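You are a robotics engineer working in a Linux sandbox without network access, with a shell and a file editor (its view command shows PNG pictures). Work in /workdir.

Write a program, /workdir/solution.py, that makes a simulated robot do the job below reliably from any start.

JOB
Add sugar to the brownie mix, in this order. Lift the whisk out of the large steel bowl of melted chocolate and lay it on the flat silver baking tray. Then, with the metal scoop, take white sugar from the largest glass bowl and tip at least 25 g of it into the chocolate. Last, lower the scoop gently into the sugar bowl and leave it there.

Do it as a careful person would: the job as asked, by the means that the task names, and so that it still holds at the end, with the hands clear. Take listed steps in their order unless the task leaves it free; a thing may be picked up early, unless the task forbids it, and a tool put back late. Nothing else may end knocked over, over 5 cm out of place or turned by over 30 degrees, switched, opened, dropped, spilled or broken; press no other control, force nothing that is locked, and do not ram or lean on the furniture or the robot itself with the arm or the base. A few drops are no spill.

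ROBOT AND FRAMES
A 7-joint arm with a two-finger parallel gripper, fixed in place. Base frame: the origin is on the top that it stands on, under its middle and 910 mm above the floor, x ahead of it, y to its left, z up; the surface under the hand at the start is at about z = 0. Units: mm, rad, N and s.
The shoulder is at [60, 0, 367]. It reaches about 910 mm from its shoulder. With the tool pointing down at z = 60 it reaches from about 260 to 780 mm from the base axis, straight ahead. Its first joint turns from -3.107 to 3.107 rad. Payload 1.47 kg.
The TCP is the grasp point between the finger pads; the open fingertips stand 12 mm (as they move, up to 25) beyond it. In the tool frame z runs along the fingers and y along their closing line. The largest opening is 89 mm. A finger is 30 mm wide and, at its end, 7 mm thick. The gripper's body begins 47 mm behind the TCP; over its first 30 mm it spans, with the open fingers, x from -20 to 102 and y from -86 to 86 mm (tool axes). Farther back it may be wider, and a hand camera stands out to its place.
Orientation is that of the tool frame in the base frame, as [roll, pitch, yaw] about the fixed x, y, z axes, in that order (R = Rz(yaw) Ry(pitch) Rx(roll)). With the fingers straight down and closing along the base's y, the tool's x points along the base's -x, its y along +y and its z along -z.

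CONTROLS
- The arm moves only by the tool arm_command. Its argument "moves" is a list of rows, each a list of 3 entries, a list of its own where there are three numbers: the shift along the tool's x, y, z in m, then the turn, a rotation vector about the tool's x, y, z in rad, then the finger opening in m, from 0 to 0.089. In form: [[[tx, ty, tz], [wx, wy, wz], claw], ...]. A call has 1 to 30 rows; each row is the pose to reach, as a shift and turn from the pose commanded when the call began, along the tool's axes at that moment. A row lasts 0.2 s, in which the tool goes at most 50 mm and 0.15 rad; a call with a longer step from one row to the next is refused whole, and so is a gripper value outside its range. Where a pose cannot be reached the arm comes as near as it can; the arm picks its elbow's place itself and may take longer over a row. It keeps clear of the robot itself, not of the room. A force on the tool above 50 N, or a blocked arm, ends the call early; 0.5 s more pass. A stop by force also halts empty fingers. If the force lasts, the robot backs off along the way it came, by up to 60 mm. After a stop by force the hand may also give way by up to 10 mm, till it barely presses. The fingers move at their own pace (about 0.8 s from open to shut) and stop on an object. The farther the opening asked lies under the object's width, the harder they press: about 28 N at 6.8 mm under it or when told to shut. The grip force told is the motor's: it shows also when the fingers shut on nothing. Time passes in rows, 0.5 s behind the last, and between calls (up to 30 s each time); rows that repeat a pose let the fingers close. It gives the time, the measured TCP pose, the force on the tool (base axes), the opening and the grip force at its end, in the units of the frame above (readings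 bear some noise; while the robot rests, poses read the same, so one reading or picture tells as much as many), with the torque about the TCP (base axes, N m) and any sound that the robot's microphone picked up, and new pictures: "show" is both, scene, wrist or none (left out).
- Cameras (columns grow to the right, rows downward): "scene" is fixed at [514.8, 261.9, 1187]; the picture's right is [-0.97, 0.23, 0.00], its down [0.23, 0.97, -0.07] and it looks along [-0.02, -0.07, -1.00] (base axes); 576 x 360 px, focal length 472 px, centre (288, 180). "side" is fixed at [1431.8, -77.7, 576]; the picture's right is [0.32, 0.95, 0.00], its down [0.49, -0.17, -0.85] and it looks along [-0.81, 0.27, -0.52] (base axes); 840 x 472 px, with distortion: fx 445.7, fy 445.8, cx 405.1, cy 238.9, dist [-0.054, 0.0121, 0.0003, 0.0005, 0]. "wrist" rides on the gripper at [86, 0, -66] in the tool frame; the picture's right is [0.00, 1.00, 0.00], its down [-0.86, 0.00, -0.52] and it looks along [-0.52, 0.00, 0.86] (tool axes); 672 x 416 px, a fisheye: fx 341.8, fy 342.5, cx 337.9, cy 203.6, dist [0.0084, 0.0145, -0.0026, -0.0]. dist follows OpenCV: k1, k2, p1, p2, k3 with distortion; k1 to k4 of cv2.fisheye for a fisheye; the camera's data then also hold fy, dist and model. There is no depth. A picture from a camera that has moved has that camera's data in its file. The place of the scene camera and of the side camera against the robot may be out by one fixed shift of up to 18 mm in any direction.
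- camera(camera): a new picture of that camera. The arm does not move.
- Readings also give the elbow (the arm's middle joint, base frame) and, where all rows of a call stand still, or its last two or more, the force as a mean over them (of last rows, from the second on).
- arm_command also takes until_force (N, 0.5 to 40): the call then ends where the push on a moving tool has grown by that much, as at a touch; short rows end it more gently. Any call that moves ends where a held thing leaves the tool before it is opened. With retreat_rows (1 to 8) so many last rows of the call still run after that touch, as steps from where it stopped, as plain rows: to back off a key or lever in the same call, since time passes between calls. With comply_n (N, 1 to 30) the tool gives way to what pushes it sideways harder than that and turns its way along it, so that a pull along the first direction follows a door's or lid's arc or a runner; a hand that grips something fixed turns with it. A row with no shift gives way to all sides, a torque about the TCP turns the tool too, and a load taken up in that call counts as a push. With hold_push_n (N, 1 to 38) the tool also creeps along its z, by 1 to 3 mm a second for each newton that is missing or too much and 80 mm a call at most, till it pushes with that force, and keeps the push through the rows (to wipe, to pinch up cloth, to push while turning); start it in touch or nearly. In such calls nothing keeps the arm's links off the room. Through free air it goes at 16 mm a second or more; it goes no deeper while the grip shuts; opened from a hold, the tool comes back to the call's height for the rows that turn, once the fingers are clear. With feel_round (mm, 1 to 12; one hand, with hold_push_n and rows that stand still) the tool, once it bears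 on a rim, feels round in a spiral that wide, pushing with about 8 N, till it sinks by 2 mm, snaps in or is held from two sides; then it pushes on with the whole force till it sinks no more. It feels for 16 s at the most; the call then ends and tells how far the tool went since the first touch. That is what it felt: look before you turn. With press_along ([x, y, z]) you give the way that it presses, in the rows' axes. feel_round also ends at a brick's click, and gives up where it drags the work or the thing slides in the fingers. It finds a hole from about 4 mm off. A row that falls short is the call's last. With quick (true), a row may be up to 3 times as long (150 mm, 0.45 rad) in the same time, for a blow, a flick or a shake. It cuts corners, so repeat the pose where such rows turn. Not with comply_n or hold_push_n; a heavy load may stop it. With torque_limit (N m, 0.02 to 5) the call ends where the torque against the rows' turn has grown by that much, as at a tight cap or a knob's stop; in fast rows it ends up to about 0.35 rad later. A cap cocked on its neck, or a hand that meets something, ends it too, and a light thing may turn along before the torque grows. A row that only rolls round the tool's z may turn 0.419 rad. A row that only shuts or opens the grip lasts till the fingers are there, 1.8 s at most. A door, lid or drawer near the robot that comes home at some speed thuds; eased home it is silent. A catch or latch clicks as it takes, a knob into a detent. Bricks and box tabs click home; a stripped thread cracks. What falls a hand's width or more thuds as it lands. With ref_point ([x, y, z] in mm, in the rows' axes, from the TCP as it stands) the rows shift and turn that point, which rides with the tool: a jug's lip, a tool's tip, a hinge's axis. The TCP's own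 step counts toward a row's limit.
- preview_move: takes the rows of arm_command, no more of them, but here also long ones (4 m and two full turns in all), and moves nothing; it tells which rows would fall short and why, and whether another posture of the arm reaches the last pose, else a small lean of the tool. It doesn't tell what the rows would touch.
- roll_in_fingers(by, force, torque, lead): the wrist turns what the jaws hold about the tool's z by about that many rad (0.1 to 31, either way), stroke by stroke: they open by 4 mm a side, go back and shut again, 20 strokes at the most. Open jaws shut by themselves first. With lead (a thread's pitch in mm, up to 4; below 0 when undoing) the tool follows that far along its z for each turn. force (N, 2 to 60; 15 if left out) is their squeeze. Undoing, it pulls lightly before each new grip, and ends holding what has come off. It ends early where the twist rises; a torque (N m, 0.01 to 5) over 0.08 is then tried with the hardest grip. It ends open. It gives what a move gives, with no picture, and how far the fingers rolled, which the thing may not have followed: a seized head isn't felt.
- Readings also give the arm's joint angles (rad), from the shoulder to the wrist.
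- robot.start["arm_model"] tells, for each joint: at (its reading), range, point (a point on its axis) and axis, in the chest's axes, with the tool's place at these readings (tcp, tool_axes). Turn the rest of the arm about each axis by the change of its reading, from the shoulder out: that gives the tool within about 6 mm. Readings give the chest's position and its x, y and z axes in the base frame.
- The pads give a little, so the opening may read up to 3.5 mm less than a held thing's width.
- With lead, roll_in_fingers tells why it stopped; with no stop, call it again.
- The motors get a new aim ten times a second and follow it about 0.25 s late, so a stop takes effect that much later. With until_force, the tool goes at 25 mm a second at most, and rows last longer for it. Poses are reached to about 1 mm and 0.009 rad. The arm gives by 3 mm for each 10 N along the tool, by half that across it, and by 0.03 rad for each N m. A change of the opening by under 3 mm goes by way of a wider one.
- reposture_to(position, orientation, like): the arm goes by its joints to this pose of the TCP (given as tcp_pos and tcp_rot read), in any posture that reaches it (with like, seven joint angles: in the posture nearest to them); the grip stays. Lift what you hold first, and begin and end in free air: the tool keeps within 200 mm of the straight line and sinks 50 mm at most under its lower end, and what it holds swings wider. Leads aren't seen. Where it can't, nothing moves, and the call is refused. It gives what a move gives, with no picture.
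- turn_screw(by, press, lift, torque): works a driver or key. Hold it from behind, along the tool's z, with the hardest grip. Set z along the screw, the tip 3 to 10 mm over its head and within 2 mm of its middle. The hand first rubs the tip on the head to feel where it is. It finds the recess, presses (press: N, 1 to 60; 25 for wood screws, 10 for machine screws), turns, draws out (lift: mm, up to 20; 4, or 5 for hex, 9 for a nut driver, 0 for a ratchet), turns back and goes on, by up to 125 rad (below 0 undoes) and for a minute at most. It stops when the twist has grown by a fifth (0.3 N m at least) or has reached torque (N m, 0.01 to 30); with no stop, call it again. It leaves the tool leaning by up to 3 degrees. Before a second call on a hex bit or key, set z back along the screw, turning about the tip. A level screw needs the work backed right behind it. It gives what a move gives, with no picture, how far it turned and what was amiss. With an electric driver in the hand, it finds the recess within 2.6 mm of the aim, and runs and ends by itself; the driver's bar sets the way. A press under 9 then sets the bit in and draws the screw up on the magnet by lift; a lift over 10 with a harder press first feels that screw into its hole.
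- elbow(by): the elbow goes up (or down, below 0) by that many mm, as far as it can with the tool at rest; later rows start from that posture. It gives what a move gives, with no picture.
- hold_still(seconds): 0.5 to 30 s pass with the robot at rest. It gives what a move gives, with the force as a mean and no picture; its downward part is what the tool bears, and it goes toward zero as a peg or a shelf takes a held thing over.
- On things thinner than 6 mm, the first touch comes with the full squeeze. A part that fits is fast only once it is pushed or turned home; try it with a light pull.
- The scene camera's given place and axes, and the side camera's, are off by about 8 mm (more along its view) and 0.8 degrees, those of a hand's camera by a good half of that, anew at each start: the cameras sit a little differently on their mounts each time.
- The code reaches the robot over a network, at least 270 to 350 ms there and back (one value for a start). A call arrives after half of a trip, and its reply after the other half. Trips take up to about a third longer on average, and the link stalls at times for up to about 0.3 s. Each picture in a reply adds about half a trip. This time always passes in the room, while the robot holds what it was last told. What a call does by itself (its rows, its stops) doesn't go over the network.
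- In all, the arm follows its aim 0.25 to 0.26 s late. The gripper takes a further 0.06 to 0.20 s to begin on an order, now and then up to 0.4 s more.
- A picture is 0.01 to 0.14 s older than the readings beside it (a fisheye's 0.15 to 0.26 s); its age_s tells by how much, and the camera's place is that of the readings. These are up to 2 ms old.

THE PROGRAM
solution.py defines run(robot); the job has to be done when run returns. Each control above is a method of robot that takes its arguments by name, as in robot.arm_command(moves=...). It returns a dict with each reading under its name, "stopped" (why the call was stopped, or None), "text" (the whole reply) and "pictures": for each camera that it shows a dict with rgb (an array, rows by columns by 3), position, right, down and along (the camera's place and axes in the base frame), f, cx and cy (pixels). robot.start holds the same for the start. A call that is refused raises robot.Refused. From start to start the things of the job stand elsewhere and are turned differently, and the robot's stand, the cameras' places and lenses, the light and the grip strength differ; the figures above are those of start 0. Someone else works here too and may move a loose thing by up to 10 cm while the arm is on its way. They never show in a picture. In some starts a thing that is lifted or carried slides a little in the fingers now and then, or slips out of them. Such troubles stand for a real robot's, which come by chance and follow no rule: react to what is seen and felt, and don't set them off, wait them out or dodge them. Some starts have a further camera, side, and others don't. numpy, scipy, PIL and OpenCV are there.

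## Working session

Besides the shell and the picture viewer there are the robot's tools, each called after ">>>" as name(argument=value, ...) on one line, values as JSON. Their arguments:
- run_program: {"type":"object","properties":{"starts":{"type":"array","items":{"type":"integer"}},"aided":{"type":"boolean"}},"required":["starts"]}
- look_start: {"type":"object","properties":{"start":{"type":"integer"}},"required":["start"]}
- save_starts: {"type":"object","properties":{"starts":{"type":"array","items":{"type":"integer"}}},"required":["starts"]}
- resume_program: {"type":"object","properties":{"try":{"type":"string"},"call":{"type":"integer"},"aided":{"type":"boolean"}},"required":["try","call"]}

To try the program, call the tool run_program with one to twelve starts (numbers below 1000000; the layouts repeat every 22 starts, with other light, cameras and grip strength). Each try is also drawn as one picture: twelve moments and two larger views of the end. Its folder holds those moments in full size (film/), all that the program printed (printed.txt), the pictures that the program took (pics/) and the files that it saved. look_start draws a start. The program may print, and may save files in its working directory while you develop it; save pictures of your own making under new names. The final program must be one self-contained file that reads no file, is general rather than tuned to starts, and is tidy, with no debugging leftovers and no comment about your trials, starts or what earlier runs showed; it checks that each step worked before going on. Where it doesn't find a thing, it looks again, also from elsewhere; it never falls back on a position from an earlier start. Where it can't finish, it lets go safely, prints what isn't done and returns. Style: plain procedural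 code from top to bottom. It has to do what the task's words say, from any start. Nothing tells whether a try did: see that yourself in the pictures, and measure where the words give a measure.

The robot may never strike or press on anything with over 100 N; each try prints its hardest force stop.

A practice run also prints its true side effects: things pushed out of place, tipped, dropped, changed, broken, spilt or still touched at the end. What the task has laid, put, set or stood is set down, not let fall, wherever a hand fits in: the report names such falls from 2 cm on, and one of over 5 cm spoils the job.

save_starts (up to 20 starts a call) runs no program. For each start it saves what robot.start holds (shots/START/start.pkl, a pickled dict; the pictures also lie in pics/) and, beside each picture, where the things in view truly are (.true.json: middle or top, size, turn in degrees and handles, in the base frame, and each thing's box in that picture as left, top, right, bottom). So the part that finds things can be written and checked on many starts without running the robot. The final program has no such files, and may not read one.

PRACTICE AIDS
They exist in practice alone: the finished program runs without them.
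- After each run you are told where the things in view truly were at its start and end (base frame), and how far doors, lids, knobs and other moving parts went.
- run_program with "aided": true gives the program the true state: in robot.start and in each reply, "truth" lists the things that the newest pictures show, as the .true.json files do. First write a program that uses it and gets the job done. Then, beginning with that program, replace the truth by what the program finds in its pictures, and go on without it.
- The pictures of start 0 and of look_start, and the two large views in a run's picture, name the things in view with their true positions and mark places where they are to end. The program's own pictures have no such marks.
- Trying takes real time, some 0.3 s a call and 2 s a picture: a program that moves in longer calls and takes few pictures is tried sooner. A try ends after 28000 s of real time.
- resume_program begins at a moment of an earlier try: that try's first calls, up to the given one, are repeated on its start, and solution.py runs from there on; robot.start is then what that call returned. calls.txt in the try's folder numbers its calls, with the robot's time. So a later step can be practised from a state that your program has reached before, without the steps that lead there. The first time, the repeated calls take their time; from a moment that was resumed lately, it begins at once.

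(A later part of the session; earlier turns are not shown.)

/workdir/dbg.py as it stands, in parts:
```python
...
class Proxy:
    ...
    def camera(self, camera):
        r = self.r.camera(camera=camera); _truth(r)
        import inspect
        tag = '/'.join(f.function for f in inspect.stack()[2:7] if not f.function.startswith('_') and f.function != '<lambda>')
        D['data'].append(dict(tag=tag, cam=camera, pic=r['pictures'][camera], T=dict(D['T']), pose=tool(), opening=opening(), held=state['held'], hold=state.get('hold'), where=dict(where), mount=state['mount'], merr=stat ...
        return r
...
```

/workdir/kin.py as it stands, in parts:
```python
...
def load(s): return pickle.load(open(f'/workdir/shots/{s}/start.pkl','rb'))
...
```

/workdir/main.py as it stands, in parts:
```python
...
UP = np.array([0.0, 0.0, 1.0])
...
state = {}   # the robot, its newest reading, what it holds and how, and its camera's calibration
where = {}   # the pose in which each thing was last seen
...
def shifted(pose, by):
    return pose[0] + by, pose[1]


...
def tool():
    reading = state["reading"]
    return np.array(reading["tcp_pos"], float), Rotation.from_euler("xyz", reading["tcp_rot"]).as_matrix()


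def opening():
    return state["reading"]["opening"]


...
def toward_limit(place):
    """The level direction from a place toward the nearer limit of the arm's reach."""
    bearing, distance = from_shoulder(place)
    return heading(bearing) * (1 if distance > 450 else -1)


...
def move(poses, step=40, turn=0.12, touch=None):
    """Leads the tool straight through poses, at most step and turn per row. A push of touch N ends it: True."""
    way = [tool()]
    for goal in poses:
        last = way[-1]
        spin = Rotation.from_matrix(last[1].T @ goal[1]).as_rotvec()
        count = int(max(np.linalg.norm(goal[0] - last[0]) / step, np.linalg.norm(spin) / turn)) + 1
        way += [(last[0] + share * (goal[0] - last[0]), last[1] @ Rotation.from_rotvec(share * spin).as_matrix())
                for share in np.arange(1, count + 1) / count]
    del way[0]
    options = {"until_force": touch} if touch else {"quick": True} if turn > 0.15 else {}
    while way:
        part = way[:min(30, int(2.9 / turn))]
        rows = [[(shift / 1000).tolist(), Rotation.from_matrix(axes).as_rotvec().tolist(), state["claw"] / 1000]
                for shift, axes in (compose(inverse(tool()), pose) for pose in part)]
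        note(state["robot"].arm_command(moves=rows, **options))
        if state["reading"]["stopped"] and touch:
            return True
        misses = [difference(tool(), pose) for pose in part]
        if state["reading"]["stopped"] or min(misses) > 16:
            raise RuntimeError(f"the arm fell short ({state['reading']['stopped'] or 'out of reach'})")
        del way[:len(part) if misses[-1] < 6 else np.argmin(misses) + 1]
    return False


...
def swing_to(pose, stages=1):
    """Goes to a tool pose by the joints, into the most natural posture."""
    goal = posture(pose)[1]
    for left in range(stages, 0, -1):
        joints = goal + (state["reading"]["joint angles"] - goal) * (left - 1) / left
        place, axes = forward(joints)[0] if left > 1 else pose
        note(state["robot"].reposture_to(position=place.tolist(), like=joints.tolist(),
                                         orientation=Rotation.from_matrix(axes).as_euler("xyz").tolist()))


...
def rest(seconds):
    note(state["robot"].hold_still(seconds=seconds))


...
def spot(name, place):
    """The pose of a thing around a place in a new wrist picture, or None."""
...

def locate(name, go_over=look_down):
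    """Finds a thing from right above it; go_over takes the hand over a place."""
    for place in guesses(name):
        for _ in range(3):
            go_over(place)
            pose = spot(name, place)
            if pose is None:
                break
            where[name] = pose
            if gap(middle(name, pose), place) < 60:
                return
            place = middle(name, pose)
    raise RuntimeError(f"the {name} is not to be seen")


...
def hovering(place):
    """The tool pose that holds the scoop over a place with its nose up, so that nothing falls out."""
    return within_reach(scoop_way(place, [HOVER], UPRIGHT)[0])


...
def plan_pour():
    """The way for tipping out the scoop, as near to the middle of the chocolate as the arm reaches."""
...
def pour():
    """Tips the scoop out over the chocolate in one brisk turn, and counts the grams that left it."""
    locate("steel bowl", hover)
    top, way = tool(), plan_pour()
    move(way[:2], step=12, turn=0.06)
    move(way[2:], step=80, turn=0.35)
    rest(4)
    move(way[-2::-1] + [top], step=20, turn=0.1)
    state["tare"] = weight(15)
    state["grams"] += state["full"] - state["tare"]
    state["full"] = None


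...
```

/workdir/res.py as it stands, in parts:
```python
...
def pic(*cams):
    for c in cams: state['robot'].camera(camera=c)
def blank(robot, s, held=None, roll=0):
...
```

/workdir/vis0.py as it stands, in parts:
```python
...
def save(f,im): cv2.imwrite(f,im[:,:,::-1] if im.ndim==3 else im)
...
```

>>> run_program(starts=[112,113,114,115,116,117,118,119,120,121,122,123])

```text
start 112: the program ran to its end; ended at 240 s after 95 calls; force stops 0; side effects: none; picture: runs/051_start112/film.png
truly, at the start (base frame, mm): steel balloon whisk middle [643.0, 279.0, 90.0], turned 140.0 degrees; baking sheet top [797.0, 30.0, 4.0], turned 0.0 degrees; flour scoop middle [432.0, -20.0, 21.0], turned 5.0 degrees; large glass bowl of sugar middle [297.0, 230.0, 53.0], turned 0.0 degrees; large steel mixing bowl middle [592.0, 333.0, 53.0], turned 0.0 degrees; sugar bowl top [297.0, 230.0, 5.0], turned 0.0 degrees; small glass bowl of cocoa middle [322.0, 635.0, 28.0], turned 0.0 degrees; egg middle [560.0, 631.0, 39.0], turned -1.0 degrees
truly, at the end (base frame, mm): steel balloon whisk middle [793.0, 31.0, 29.0], turned 26.0 degrees; baking sheet top [797.0, 30.0, 4.0], turned 0.0 degrees; flour scoop middle [275.0, 262.0, 78.0], turned 133.0 degrees; large glass bowl of sugar middle [297.0, 230.0, 53.0], turned 0.0 degrees; large steel mixing bowl middle [592.0, 333.0, 53.0], turned 0.0 degrees; sugar bowl top [297.0, 230.0, 5.0], turned 0.0 degrees; small glass bowl of cocoa middle [322.0, 635.0, 28.0], turned 0.0 degrees; glass bowl of flour middle [127.0, 620.0, 43.0], turned 0.0 degrees
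Done: about 64 g of sugar went into the chocolate.

start 113: the program ran to its end; ended at 237 s after 93 calls; force stops 0; side effects: none; picture: runs/051_start113/film.png
truly, at the start (base frame, mm): steel balloon whisk middle [702.0, 279.0, 90.0], turned 140.0 degrees; baking sheet top [855.0, 30.0, 4.0], turned 0.0 degrees; flour scoop middle [396.0, 7.0, 21.0], turned 159.0 degrees; large glass bowl of sugar middle [355.0, 230.0, 53.0], turned 0.0 degrees; large steel mixing bowl middle [651.0, 333.0, 53.0], turned 0.0 degrees; sugar bowl top [355.0, 230.0, 5.0], turned 0.0 degrees
truly, at the end (base frame, mm): steel balloon whisk middle [864.0, 15.0, 28.0], turned 23.0 degrees; baking sheet top [855.0, 30.0, 4.0], turned 0.0 degrees; flour scoop middle [338.0, 262.0, 77.0], turned 126.0 degrees; large glass bowl of sugar middle [355.0, 230.0, 53.0], turned 0.0 degrees; large steel mixing bowl middle [651.0, 333.0, 53.0], turned 0.0 degrees; sugar bowl top [355.0, 230.0, 5.0], turned 0.0 degrees; small glass bowl of cocoa middle [380.0, 635.0, 28.0], turned 0.0 degrees; glass bowl of flour middle [185.0, 620.0, 43.0], turned 0.0 degrees
truly, parts that move: right bench cupboard door turns from 0 (shut) to 108 (open) degrees: 0 at the start, 0 to 0 on the way, 0 at the end; top left bench unit drawer slides from 0 (shut) to 475 (open) mm: 0 at the start, 0 to 0 on the way, 0 at the end; second left bench unit drawer slides from 0 (shut) to 475 (open) mm: 0 at the start, 0 to 0 on the way, 0 at the end; stand mixer beater turns from 0 (shut) to 180 (open) degrees: 0 at the start, 0 to 0 on the way, 0 at the end
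Done: about 64 g of sugar went into the chocolate.

start 114: the program ran to its end; ended at 271 s after 107 calls; force stops 0; side effects: none; picture: runs/051_start114/film.png
truly, at the start (base frame, mm): steel balloon whisk middle [696.0, 251.0, 90.0], turned 140.0 degrees; baking sheet top [850.0, 2.0, 4.0], turned 0.0 degrees; flour scoop middle [428.0, -21.0, 21.0], turned 0.0 degrees; large glass bowl of sugar middle [288.0, 235.0, 53.0], turned 84.0 degrees; large steel mixing bowl middle [645.0, 305.0, 53.0], turned 0.0 degrees; sugar bowl top [288.0, 235.0, 5.0], turned 84.0 degrees
truly, at the end (base frame, mm): steel balloon whisk middle [847.0, 2.0, 29.0], turned 26.0 degrees; baking sheet top [850.0, 2.0, 4.0], turned 0.0 degrees; flour scoop middle [262.0, 261.0, 79.0], turned 135.0 degrees; large glass bowl of sugar middle [288.0, 235.0, 53.0], turned 84.0 degrees; large steel mixing bowl middle [645.0, 305.0, 53.0], turned 0.0 degrees; sugar bowl top [288.0, 235.0, 5.0], turned 84.0 degrees; glass bowl of flour middle [180.0, 592.0, 43.0], turned 0.0 degrees; small glass bowl of cocoa middle [375.0, 607.0, 28.0], turned 0.0 degrees
truly, parts that move: right bench cupboard door turns from 0 (shut) to 108 (open) degrees: 0 at the start, 0 to 0 on the way, 0 at the end; left bench cupboard door turns from 0 (shut) to 108 (open) degrees: 0 at the start, 0 to 0 on the way, 0 at the end; top left bench unit drawer slides from 0 (shut) to 475 (open) mm: 0 at the start, 0 to 0 on the way, 0 at the end; stand mixer beater turns from 0 (shut) to 180 (open) degrees: 0 at the start, 0 to 0 on the way, 0 at the end
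Trouble: the scoop is no longer where it was
Done: about 60 g of sugar went into the chocolate.

start 115: the program ran to its end; ended at 260 s after 109 calls; force stops 0; side effects: none; picture: runs/051_start115/film.png
truly, at the start (base frame, mm): steel balloon whisk middle [696.0, 230.0, 90.0], turned 140.0 degrees; baking sheet top [850.0, -19.0, 4.0], turned 0.0 degrees; flour scoop middle [400.0, -2.0, 21.0], turned -1.0 degrees; large glass bowl of sugar middle [284.0, 262.0, 53.0], turned 65.0 degrees; large steel mixing bowl middle [645.0, 284.0, 53.0], turned 0.0 degrees; sugar bowl top [284.0, 262.0, 5.0], turned 65.0 degrees
truly, at the end (base frame, mm): steel balloon whisk middle [851.0, -25.0, 29.0], turned 25.0 degrees; baking sheet top [850.0, -19.0, 4.0], turned 0.0 degrees; flour scoop middle [259.0, 290.0, 78.0], turned 139.0 degrees; large glass bowl of sugar middle [284.0, 262.0, 53.0], turned 65.0 degrees; large steel mixing bowl middle [645.0, 284.0, 53.0], turned 0.0 degrees; sugar bowl top [284.0, 262.0, 5.0], turned 65.0 degrees; glass bowl of flour middle [180.0, 571.0, 43.0], turned 0.0 degrees; small glass bowl of cocoa middle [375.0, 586.0, 28.0], turned 0.0 degrees
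truly, parts that move: right bench cupboard door turns from 0 (shut) to 108 (open) degrees: 0 at the start, 0 to 0 on the way, 0 at the end; top left bench unit drawer slides from 0 (shut) to 475 (open) mm: 0 at the start, 0 to 0 on the way, 0 at the end; left bench cupboard door turns from 0 (shut) to 108 (open) degrees: 0 at the start, 0 to 0 on the way, 0 at the end; stand mixer beater turns from 0 (shut) to 180 (open) degrees: 0 at the start, 0 to 0 on the way, 0 at the end; stand mixer head turns from 0 (shut) to 50 (open) degrees: -0 at the start, -0 to -0 on the way, -0 at the end
Trouble: the scoop is no longer where it was
Done: about 54 g of sugar went into the chocolate.

start 116: the program ran to its end; ended at 244 s after 94 calls; force stops 0; side effects: none; picture: runs/051_start116/film.png
truly, at the start (base frame, mm): steel balloon whisk middle [696.0, 302.0, 90.0], turned 140.0 degrees; baking sheet top [850.0, 53.0, 4.0], turned 0.0 degrees; flour scoop middle [449.0, 62.0, 21.0], turned 27.0 degrees; large glass bowl of sugar middle [292.0, 325.0, 53.0], turned 8.0 degrees; large steel mixing bowl middle [645.0, 356.0, 53.0], turned 0.0 degrees; sugar bowl top [292.0, 325.0, 5.0], turned 8.0 degrees
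truly, at the end (base frame, mm): steel balloon whisk middle [851.0, 42.0, 28.0], turned 24.0 degrees; baking sheet top [850.0, 53.0, 4.0], turned 0.0 degrees; flour scoop middle [266.0, 347.0, 76.0], turned 144.0 degrees; large glass bowl of sugar middle [292.0, 325.0, 53.0], turned 8.0 degrees; large steel mixing bowl middle [645.0, 356.0, 53.0], turned 0.0 degrees; sugar bowl top [292.0, 325.0, 5.0], turned 8.0 degrees; glass bowl of flour middle [180.0, 643.0, 43.0], turned 0.0 degrees; small glass bowl of cocoa middle [375.0, 658.0, 28.0], turned 0.0 degrees; stand mixer beater middle [-120.0, 535.0, 131.0], turned to 0.0 degrees (shut 0.0, open 180.0); mixer bowl middle [-102.0, 535.0, 116.0], turned 0.0 degrees; egg middle [560.0, 631.0, 39.0], turned -1.0 degrees; stand mixer speed dial middle [-47.0, 690.0, 288.0], turned to 0.0 degrees (shut 0.0, open 120.0)
truly, parts that move: right bench cupboard door turns from 0 (shut) to 108 (open) degrees: 0 at the start, 0 to 0 on the way, 0 at the end; stand mixer beater turns from 0 (shut) to 180 (open) degrees: 0 at the start, 0 to 0 on the way, 0 at the end; stand mixer speed dial turns from 0 (shut) to 120 (open) degrees: 0 at the start, 0 to 0 on the way, 0 at the end; stand mixer head turns from 0 (shut) to 50 (open) degrees: -0 at the start, -0 to -0 on the way, -0 at the end; top left bench unit drawer slides from 0 (shut) to 475 (open) mm: 0 at the start, 0 to 0 on the way, 0 at the end; kitchen scale tare button slides from 0 (shut) to 2 (open) mm: -0 at the start, -0 to -0 on the way, -0 at the end
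Done: about 63 g of sugar went into the chocolate.

start 117: the program ran to its end; ended at 416 s after 198 calls; force stops 0; side effects: none; picture: runs/051_start117/film.png
truly, at the start (base frame, mm): steel balloon whisk middle [721.0, 279.0, 90.0], turned 140.0 degrees; baking sheet top [874.0, 30.0, 4.0], turned 0.0 degrees; flour scoop middle [500.0, -50.0, 21.0], turned 179.0 degrees; large glass bowl of sugar middle [353.0, 220.0, 53.0], turned 176.0 degrees; large steel mixing bowl middle [670.0, 333.0, 53.0], turned 0.0 degrees; sugar bowl top [353.0, 220.0, 5.0], turned 176.0 degrees
truly, at the end (base frame, mm): steel balloon whisk middle [873.0, 28.0, 28.0], turned 26.0 degrees; baking sheet top [874.0, 30.0, 4.0], turned 0.0 degrees; flour scoop middle [328.0, 254.0, 77.0], turned 127.0 degrees; large glass bowl of sugar middle [353.0, 220.0, 53.0], turned 176.0 degrees; large steel mixing bowl middle [670.0, 333.0, 53.0], turned 0.0 degrees; sugar bowl top [353.0, 220.0, 5.0], turned 176.0 degrees; small glass bowl of cocoa middle [399.0, 635.0, 28.0], turned 0.0 degrees; glass bowl of flour middle [204.0, 620.0, 43.0], turned 0.0 degrees
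truly, parts that move: right bench cupboard door turns from 0 (shut) to 108 (open) degrees: 0 at the start, 0 to 0 on the way, 0 at the end; top left bench unit drawer slides from 0 (shut) to 475 (open) mm: 0 at the start, 0 to 0 on the way, 0 at the end; stand mixer beater turns from 0 (shut) to 180 (open) degrees: 0 at the start, 0 to 0 on the way, 0 at the end
Trouble: the whisk is not in the fingers
Trouble: the scoop is no longer where it was
Trouble: the arm fell short (out of reach)
Trouble: the arm fell short (out of reach)
Done: about 69 g of sugar went into the chocolate.

start 118: the program ran to its end; ended at 249 s after 98 calls; force stops 0; side effects: none; picture: runs/051_start118/film.png
truly, at the start (base frame, mm): steel balloon whisk middle [734.0, 229.0, 90.0], turned 140.0 degrees; baking sheet top [888.0, -20.0, 4.0], turned 0.0 degrees; flour scoop middle [435.0, -99.0, 21.0], turned -158.0 degrees; large glass bowl of sugar middle [320.0, 206.0, 53.0], turned 21.0 degrees; large steel mixing bowl middle [683.0, 283.0, 53.0], turned 0.0 degrees; sugar bowl top [320.0, 206.0, 5.0], turned 21.0 degrees
truly, at the end (base frame, mm): steel balloon whisk middle [892.0, -29.0, 28.0], turned 23.0 degrees; baking sheet top [888.0, -20.0, 4.0], turned 0.0 degrees; flour scoop middle [301.0, 240.0, 78.0], turned 128.0 degrees; large glass bowl of sugar middle [320.0, 206.0, 53.0], turned 21.0 degrees; large steel mixing bowl middle [683.0, 283.0, 53.0], turned 0.0 degrees; sugar bowl top [320.0, 206.0, 5.0], turned 21.0 degrees; glass bowl of flour middle [218.0, 570.0, 43.0], turned 0.0 degrees; small glass bowl of cocoa middle [413.0, 585.0, 28.0], turned 0.0 degrees
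truly, parts that move: right bench cupboard door turns from 0 (shut) to 108 (open) degrees: 0 at the start, 0 to 0 on the way, 0 at the end; top left bench unit drawer slides from 0 (shut) to 475 (open) mm: 0 at the start, 0 to 0 on the way, 0 at the end; left bench cupboard door turns from 0 (shut) to 108 (open) degrees: 0 at the start, 0 to 0 on the way, 0 at the end; stand mixer beater turns from 0 (shut) to 180 (open) degrees: 0 at the start, 0 to 0 on the way, 0 at the end
Done: about 63 g of sugar went into the chocolate.

start 119: the program ran to its end; ended at 385 s after 184 calls; force stops 0; side effects: whisk doesn't lie flat; picture: runs/051_start119/film.png
truly, at the start (base frame, mm): steel balloon whisk middle [718.0, 229.0, 90.0], turned 140.0 degrees; baking sheet top [871.0, -20.0, 4.0], turned 0.0 degrees; flour scoop middle [415.0, -20.0, 21.0], turned -11.0 degrees; large glass bowl of sugar middle [301.0, 244.0, 53.0], turned 66.0 degrees; large steel mixing bowl middle [667.0, 283.0, 53.0], turned 0.0 degrees; sugar bowl top [301.0, 244.0, 5.0], turned 66.0 degrees
truly, at the end (base frame, mm): steel balloon whisk middle [841.0, 148.0, 93.0], turned 134.0 degrees; baking sheet top [871.0, -20.0, 4.0], turned 0.0 degrees; flour scoop middle [415.0, -20.0, 21.0], turned -11.0 degrees; large glass bowl of sugar middle [301.0, 244.0, 53.0], turned 66.0 degrees; large steel mixing bowl middle [667.0, 283.0, 53.0], turned 0.0 degrees; sugar bowl top [301.0, 244.0, 5.0], turned 66.0 degrees; baking tray middle [871.0, -20.0, 9.0], turned 0.0 degrees
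Trouble: the whisk is not in the fingers
Trouble: the whisk is out of reach
Trouble: the whisk is not to be seen
Trouble: the whisk is not to be seen
Trouble: the whisk is not to be seen
Trouble: the whisk is out of reach
Not done: laying the whisk on the tray; tipping 25 g of sugar into the chocolate; leaving the scoop in the sugar bowl

start 120: the program ran to its end; ended at 272 s after 110 calls; force stops 0; side effects: none; picture: runs/051_start120/film.png
truly, at the start (base frame, mm): steel balloon whisk middle [696.0, 248.0, 90.0], turned 140.0 degrees; baking sheet top [850.0, -1.0, 4.0], turned 0.0 degrees; flour scoop middle [403.0, 70.0, 21.0], turned -177.0 degrees; large glass bowl of sugar middle [288.0, 269.0, 53.0], turned 90.0 degrees; large steel mixing bowl middle [645.0, 302.0, 53.0], turned 0.0 degrees; sugar bowl top [288.0, 269.0, 5.0], turned 90.0 degrees
truly, at the end (base frame, mm): steel balloon whisk middle [849.0, 0.0, 29.0], turned 26.0 degrees; baking sheet top [850.0, -1.0, 4.0], turned 0.0 degrees; flour scoop middle [265.0, 296.0, 78.0], turned 140.0 degrees; large glass bowl of sugar middle [288.0, 269.0, 53.0], turned 90.0 degrees; large steel mixing bowl middle [645.0, 302.0, 53.0], turned 0.0 degrees; sugar bowl top [288.0, 269.0, 5.0], turned 90.0 degrees; glass bowl of flour middle [180.0, 589.0, 43.0], turned 0.0 degrees; small glass bowl of cocoa middle [375.0, 604.0, 28.0], turned 0.0 degrees
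truly, parts that move: right bench cupboard door turns from 0 (shut) to 108 (open) degrees: 0 at the start, 0 to 0 on the way, 0 at the end; top left bench unit drawer slides from 0 (shut) to 475 (open) mm: 0 at the start, 0 to 0 on the way, 0 at the end; left bench cupboard door turns from 0 (shut) to 108 (open) degrees: 0 at the start, 0 to 0 on the way, 0 at the end; stand mixer head turns from 0 (shut) to 50 (open) degrees: -0 at the start, -0 to -0 on the way, -0 at the end
Trouble: the scoop is no longer where it was
Done: about 59 g of sugar went into the chocolate.

start 121: the program ran to its end; ended at 245 s after 93 calls; force stops 0; side effects: none; picture: runs/051_start121/film.png
truly, at the start (base frame, mm): steel balloon whisk middle [746.0, 200.0, 90.0], turned 140.0 degrees; baking sheet top [900.0, -49.0, 4.0], turned 0.0 degrees; flour scoop middle [520.0, -92.0, 21.0], turned 8.0 degrees; large glass bowl of sugar middle [310.0, 184.0, 53.0], turned -55.0 degrees; large steel mixing bowl middle [695.0, 254.0, 53.0], turned 0.0 degrees; sugar bowl top [310.0, 184.0, 5.0], turned -55.0 degrees
truly, at the end (base frame, mm): steel balloon whisk middle [900.0, -56.0, 28.0], turned 23.0 degrees; baking sheet top [900.0, -49.0, 4.0], turned 0.0 degrees; flour scoop middle [292.0, 215.0, 78.0], turned 126.0 degrees; large glass bowl of sugar middle [310.0, 184.0, 53.0], turned -55.0 degrees; large steel mixing bowl middle [695.0, 254.0, 53.0], turned 0.0 degrees; sugar bowl top [310.0, 184.0, 5.0], turned -55.0 degrees; glass bowl of flour middle [230.0, 541.0, 43.0], turned 0.0 degrees; small glass bowl of cocoa middle [425.0, 556.0, 28.0], turned 0.0 degrees; stand mixer beater middle [-70.0, 485.0, 131.0], turned to 0.0 degrees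 (shut 0.0, open 180.0); mixer bowl middle [-52.0, 485.0, 116.0], turned 0.0 degrees
truly, parts that move: right bench cupboard door turns from 0 (shut) to 108 (open) degrees: 0 at the start, 0 to 0 on the way, 0 at the end; left bench cupboard door turns from 0 (shut) to 108 (open) degrees: 0 at the start, 0 to 0 on the way, 0 at the end; stand mixer beater turns from 0 (shut) to 180 (open) degrees: 0 at the start, 0 to 0 on the way, 0 at the end; top left bench unit drawer slides from 0 (shut) to 475 (open) mm: 0 at the start, 0 to 0 on the way, 0 at the end; stand mixer head turns from 0 (shut) to 50 (open) degrees: -0 at the start, -0 to -0 on the way, -0 at the end
Done: about 64 g of sugar went into the chocolate.

start 122: the program ran to its end; ended at 265 s after 107 calls; force stops 0; side effects: none; picture: runs/051_start122/film.png
truly, at the start (base frame, mm): steel balloon whisk middle [723.0, 279.0, 90.0], turned 140.0 degrees; baking sheet top [876.0, 30.0, 4.0], turned 0.0 degrees; flour scoop middle [476.0, -29.0, 21.0], turned 96.0 degrees; large glass bowl of sugar middle [373.0, 289.0, 53.0], turned 180.0 degrees; large steel mixing bowl middle [672.0, 333.0, 53.0], turned 0.0 degrees; sugar bowl top [373.0, 289.0, 5.0], turned 180.0 degrees
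truly, at the end (base frame, mm): steel balloon whisk middle [868.0, 27.0, 29.0], turned 26.0 degrees; baking sheet top [876.0, 30.0, 4.0], turned 0.0 degrees; flour scoop middle [351.0, 321.0, 78.0], turned 132.0 degrees; large glass bowl of sugar middle [373.0, 289.0, 53.0], turned 180.0 degrees; large steel mixing bowl middle [672.0, 333.0, 53.0], turned 0.0 degrees; sugar bowl top [373.0, 289.0, 5.0], turned 180.0 degrees; small glass bowl of cocoa middle [401.0, 635.0, 28.0], turned 0.0 degrees; glass bowl of flour middle [206.0, 620.0, 43.0], turned 0.0 degrees; egg middle [560.0, 631.0, 39.0], turned -1.0 degrees; egg middle [620.0, 631.0, 39.0], turned 1.0 degrees; egg middle [560.0, 690.0, 39.0], turned 0.0 degrees
truly, parts that move: right bench cupboard door turns from 0 (shut) to 108 (open) degrees: 0 at the start, 0 to 0 on the way, 0 at the end; top left bench unit drawer slides from 0 (shut) to 475 (open) mm: 0 at the start, 0 to 0 on the way, 0 at the end
Trouble: the scoop is no longer where it was
Done: about 55 g of sugar went into the chocolate.

start 123: the program ran to its end; ended at 271 s after 109 calls; force stops 0; side effects: none; picture: runs/051_start123/film.png
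truly, at the start (base frame, mm): steel balloon whisk middle [643.0, 229.0, 90.0], turned 140.0 degrees; baking sheet top [797.0, -20.0, 4.0], turned 0.0 degrees; flour scoop middle [419.0, -87.0, 21.0], turned 74.0 degrees; large glass bowl of sugar middle [274.0, 215.0, 53.0], turned -76.0 degrees; large steel mixing bowl middle [592.0, 283.0, 53.0], turned 0.0 degrees; sugar bowl top [274.0, 215.0, 5.0], turned -76.0 degrees; egg middle [560.0, 581.0, 39.0], turned -1.0 degrees
truly, at the end (base frame, mm): steel balloon whisk middle [798.0, -19.0, 29.0], turned 26.0 degrees; baking sheet top [797.0, -20.0, 4.0], turned 0.0 degrees; flour scoop middle [251.0, 243.0, 78.0], turned 134.0 degrees; large glass bowl of sugar middle [274.0, 215.0, 53.0], turned -76.0 degrees; large steel mixing bowl middle [592.0, 283.0, 53.0], turned 0.0 degrees; sugar bowl top [274.0, 215.0, 5.0], turned -76.0 degrees; small glass bowl of cocoa middle [322.0, 585.0, 28.0], turned 0.0 degrees; glass bowl of flour middle [127.0, 570.0, 43.0], turned 0.0 degrees
truly, parts that move: right bench cupboard door turns from 0 (shut) to 108 (open) degrees: 0 at the start, 0 to 0 on the way, 0 at the end; stand mixer beater turns from 0 (shut) to 180 (open) degrees: 0 at the start, 0 to 0 on the way, 0 at the end; top left bench unit drawer slides from 0 (shut) to 475 (open) mm: 0 at the start, 0 to 0 on the way, 0 at the end; stand mixer head turns from 0 (shut) to 50 (open) degrees: -0 at the start, -0 to -0 on the way, -0 at the end; stand mixer speed dial turns from 0 (shut) to 120 (open) degrees: 0 at the start, 0 to 0 on the way, 0 at the end
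Trouble: the scoop is no longer where it was
Done: about 50 g of sugar went into the chocolate.
```

View /workdir/runs/051_start119/film.png

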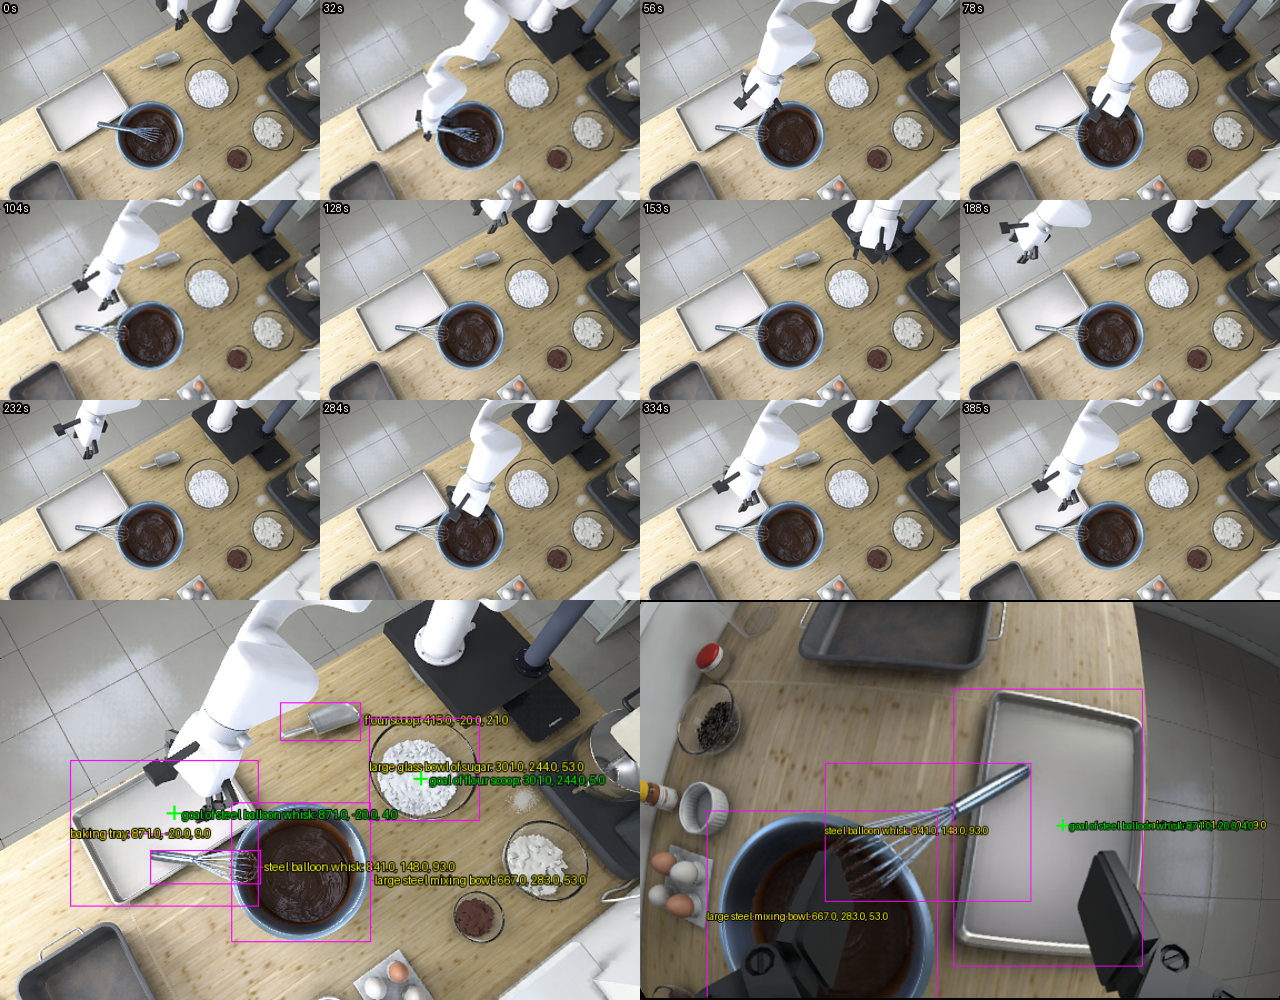

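```bash
cd /workdir; head -48 runs/051_start119/calls.txt | paste - - - - | column -t -s$'\t'; echo; cat runs/051_start117/calls.txt | sed 's/arm_command/arm/; s/reposture_to/rep/; s/hold_still/hold/; s/camera/cam/; s/ s / /' | paste - - - - - - - - - - 
```

```text
1 7.4 rep	2 7.8 cam	3 11.2 rep	4 11.6 cam	5 13.9 rep	6 14.3 cam	7 18.1 rep	8 18.4 cam	9 24.1 rep	10 25.4 arm
11 25.8 cam	12 28.1 arm	13 28.5 cam	14 32.4 arm	15 32.7 cam	16 35.1 arm	17 38.6 arm	18 40.0 hold	19 41.6 arm	20 43.9 arm
21 46.8 arm	22 50.3 rep	23 50.6 cam	24 53.4 rep	25 53.8 cam	26 56.6 rep	27 57.0 cam	28 62.9 rep	29 64.2 arm	30 64.6 cam
31 66.7 arm	32 67.0 cam	33 70.8 arm	34 71.3 cam	35 73.7 arm	36 77.1 arm	37 79.2 arm	38 83.1 hold	39 88.8 arm	40 89.2 cam
41 91.7 arm	42 97.2 arm	43 99.2 arm	44 100.9 arm	45 102.6 arm	46 104.3 arm	47 105.9 arm	48 107.8 rep	49 108.2 cam	50 110.6 rep
51 111.0 cam	52 114.9 rep	53 115.4 cam	54 118.0 rep	55 118.4 cam	56 121.0 rep	57 122.8 arm	58 124.7 arm	59 125.1 cam	60 127.2 arm
61 127.5 cam	62 129.2 hold	63 131.0 arm	64 132.7 arm	65 134.6 arm	66 136.7 rep	67 137.1 cam	68 139.8 rep	69 140.3 cam	70 142.8 rep
71 143.2 cam	72 146.5 rep	73 148.2 arm	74 150.0 arm	75 150.4 cam	76 152.4 arm	77 152.8 cam	78 156.5 arm	79 156.9 cam	80 159.3 arm
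81 161.2 arm	82 165.1 arm	83 165.5 cam	84 167.5 arm	85 170.0 rep	86 171.6 arm	87 172.0 cam	88 173.8 arm	89 174.2 cam	90 185.5 hold
91 185.9 cam	92 187.7 arm	93 188.2 cam	94 189.1 cam	95 190.0 cam	96 190.9 cam	97 192.7 arm	98 193.1 cam	99 194.0 cam	100 195.0 cam
101 198.9 arm	102 199.2 cam	103 200.0 cam	104 201.0 cam	105 202.1 cam	106 206.6 arm	107 207.0 cam	108 207.9 cam	109 208.8 cam	110 211.0 arm
111 211.4 cam	112 212.2 cam	113 213.9 arm	114 215.0 arm	115 216.3 hold	116 217.6 arm	117 218.0 cam	118 220.0 arm	119 220.4 cam	120 231.7 hold
121 232.0 cam	122 233.9 arm	123 234.3 cam	124 235.2 cam	125 236.0 cam	126 238.3 arm	127 238.8 cam	128 239.6 cam	129 240.5 cam	130 241.3 cam
131 245.9 arm	132 246.3 cam	133 247.1 cam	134 247.9 cam	135 252.2 arm	136 252.6 cam	137 253.4 cam	138 254.4 cam	139 255.4 cam	140 260.1 arm
141 260.4 cam	142 261.2 cam	143 262.1 cam	144 264.3 arm	145 264.6 cam	146 265.4 cam	147 267.2 arm	148 268.3 arm	149 269.8 hold	150 271.0 arm
151 271.5 cam	152 273.3 arm	153 273.6 cam	154 284.9 hold	155 285.3 cam	156 287.1 arm	157 287.5 cam	158 288.4 cam	159 289.4 cam	160 290.3 cam
161 294.9 arm	162 295.3 cam	163 296.2 cam	164 301.6 arm	165 308.4 arm	166 312.5 arm	167 317.4 arm	168 328.3 hold	169 328.6 cam	170 333.3 arm
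171 333.8 cam	172 350.0 hold	173 350.4 cam	174 352.2 arm	175 352.6 cam	176 353.4 cam	177 358.2 arm	178 360.2 arm	179 365.1 hold	180 371.7 arm
181 372.9 arm	182 388.7 hold	183 389.2 cam	184 393.7 arm	185 394.1 cam	186 396.3 arm	187 398.5 rep	188 400.0 arm	189 400.4 cam	190 402.2 arm
191 402.6 cam	192 403.5 cam	193 406.8 arm	194 410.7 arm	195 412.4 arm	196 414.0 arm	197 415.6 arm	198 415.9 cam		bash: column: command not found
```

```bash
cd /workdir; head -24 runs/051_start119/calls.txt | sed 's/arm_command/arm/; s/reposture_to/rep/; s/hold_still/hold/; s/camera/cam/; s/ s / /' | paste - - - - - - - - - - - -; python3 - <<'E'
from PIL import Image, ImageDraw
import glob
calls=[l.split() for l in open('runs/051_start117/calls.txt')]
cams=[c[0] for c in calls if c[-1]=='camera']
fs=sorted(glob.glob('runs/051_start117/pics/*.png'))
fs=[f for f in fs if not f.split('/')[-1].startswith('000')]
print(len(cams),len(fs))
m=dict(zip(cams,fs))
pick=['89','94','95','99','103','108','124','128','133','137','158','163']
W=Image.new('RGB',(504*3,312*4))
for i,c in enumerate(pick):
    im=Image.open(m[c]).convert('RGB').resize((504,312)); ImageDraw.Draw(im).text((4,4),c+' '+m[c][-13:],fill=(255,255,0)); W.paste(im,(504*(i%3),312*(i//3)))
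W.save('/tmp/cmp.png')
E
```

```text
1 7.3 rep	2 7.7 cam	3 10.9 rep	4 11.3 cam	5 13.8 rep	6 14.2 cam	7 17.9 rep	8 18.2 cam	9 23.8 rep	10 25.1 arm	11 25.4 cam	12 27.6 arm
13 27.9 cam	14 31.7 arm	15 32.0 cam	16 34.4 arm	17 37.9 arm	18 39.9 arm	19 41.3 hold	20 43.4 arm	21 46.9 rep	22 47.2 cam	23 50.5 rep	24 50.9 cam
88 88
```

View /tmp/cmp.png

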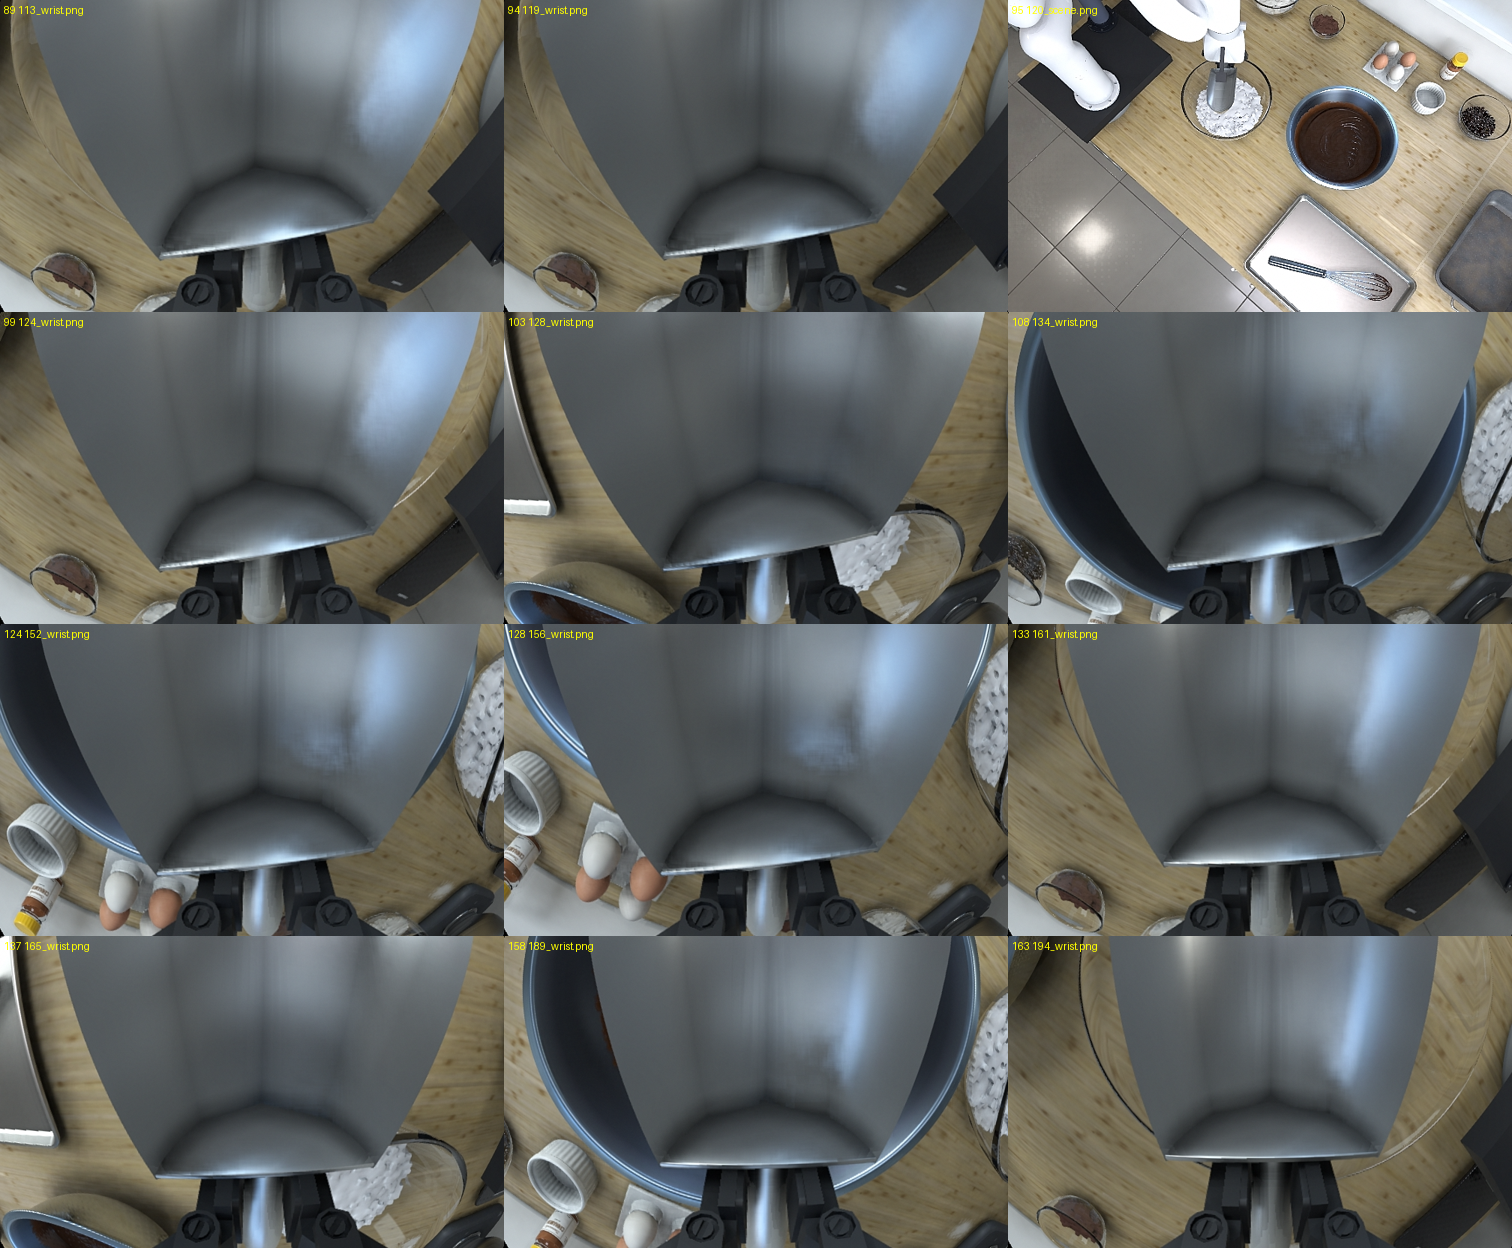

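```bash
cd /workdir; python3 - <<'E'
s=open('main.py').read()
def rep(a,b):
    global s
    assert s.count(a)==1,(s.count(a),a); s=s.replace(a,b)
rep('''def locate(name, go_over=look_down):
''','''def look_for(name, place, go_over):
    """The pose of a thing around a place, or None. As a held tool may hide it, it is looked for past either side."""
    for aside in (0, 100, -100) if state["held"] else (0,):
        go_over(place - aside * toward_limit(place))
        pose = spot(name, place)
        if pose is not None:
            return pose
    return None


def locate(name, go_over=look_down):
''')
rep('''            go_over(place)
            pose = spot(name, place)
            if pose is None:
''','''            pose = look_for(name, place, go_over)
            if pose is None:
''')
rep('''    top, way = tool(), plan_pour()
''','''    top, way = hovering(where["steel bowl"][0]), plan_pour()
''')
open('main.py','w').write(s)
E
ls runs/051_start119/pics | head -4
cat > x14.py <<'E'
def run(robot):
    blank(robot, 119); state['claw'] = 0
    cam = 'side'
    try: robot.camera(camera=cam)
    except Exception: cam = 'scene'
    for k in range(9):
        try: move([shifted(tool(), 11 * UP)], step=4)
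        except RuntimeError as e: print(e)
        print(k, tool()[0], opening(), state['reading']['wrist_force'], state['reading'].get('sound'), state['reading']['stopped'])
        pic('wrist', cam)
        if opening() < 8: break
    rest(1); pic('wrist', cam)
E
cat main.py dbg.py res.py x14.py > solution.py
```

```text
000_scene.json
000_scene.png
000_side.json
000_side.png
```

>>> resume_program(try="051_start119", call=16)

```text
start 119: the program ran to its end; ended at 62 s after 32 calls; force stops 0; side effects: whisk doesn't lie flat; picture: runs/052_start119/film.png
truly, at the start (base frame, mm): steel balloon whisk middle [718.0, 229.0, 90.0], turned 140.0 degrees; baking sheet top [871.0, -20.0, 4.0], turned 0.0 degrees; flour scoop middle [415.0, -20.0, 21.0], turned -11.0 degrees; large glass bowl of sugar middle [301.0, 244.0, 53.0], turned 66.0 degrees; large steel mixing bowl middle [667.0, 283.0, 53.0], turned 0.0 degrees; sugar bowl top [301.0, 244.0, 5.0], turned 66.0 degrees
truly, at the end (base frame, mm): steel balloon whisk middle [837.0, 151.0, 94.0], turned 139.0 degrees; baking sheet top [871.0, -20.0, 4.0], turned 0.0 degrees; flour scoop middle [415.0, -20.0, 21.0], turned -11.0 degrees; large glass bowl of sugar middle [301.0, 244.0, 53.0], turned 66.0 degrees; large steel mixing bowl middle [667.0, 283.0, 53.0], turned 0.0 degrees; sugar bowl top [301.0, 244.0, 5.0], turned 66.0 degrees; baking tray middle [871.0, -20.0, 9.0], turned 0.0 degrees
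0 [796. 165. 156.] 25.1 [0.7, -0.2, -1.3] None None
1 [796. 163. 168.] 25.1 [0.6, -0.1, -0.2] None None
2 [797. 164. 178.] 25.1 [0.0, 0.2, -1.0] None None
3 [797. 164. 188.] 25.1 [-0.1, -0.3, -1.6] None None
4 [797. 164. 199.] 25.1 [-0.2, -0.9, -0.8] None None
5 [797. 165. 211.] 25.1 [0.0, 0.0, -1.5] None None
6 [796. 165. 222.] 25.1 [0.3, 1.2, -0.8] None None
7 [796. 165. 234.] 25.1 [0.1, -0.2, -0.8] None None
8 [797. 166. 244.] 3.9 [0.5, 0.9, 0.0] None None
```

```bash
cd /workdir; python3 - <<'E'
from PIL import Image
import glob,json,numpy as np
fs=sorted(glob.glob('runs/052_start119/pics/*.png'))
W=Image.new('RGB',(420*4,260*2))
for kind,row in (('wrist',0),('side',1)):
  g=[f for f in fs if kind in f]
  for j,f in enumerate([g[-10],g[-3],g[-2],g[-1]]):
    im=Image.open(f).convert('RGB')
    if kind=='side':
        d=json.load(open(f[:-3]+'json')); p=np.array([760,200,140.])-d['position']
        x,y,z=(p@np.array(d[k]) for k in ('right','down','along'))
        fx=d.get('f',d.get('fx')); u,v=d['cx']+fx*x/z,d['cy']+fx*y/z; r=170*fx/z
        im=im.crop((u-1.6*r,v-r,u+1.6*r,v+r))
    W.paste(im.resize((420,260),Image.LANCZOS),(420*j,260*row))
W.save('/tmp/cmp.png')
E
```

```text
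(no output)
```

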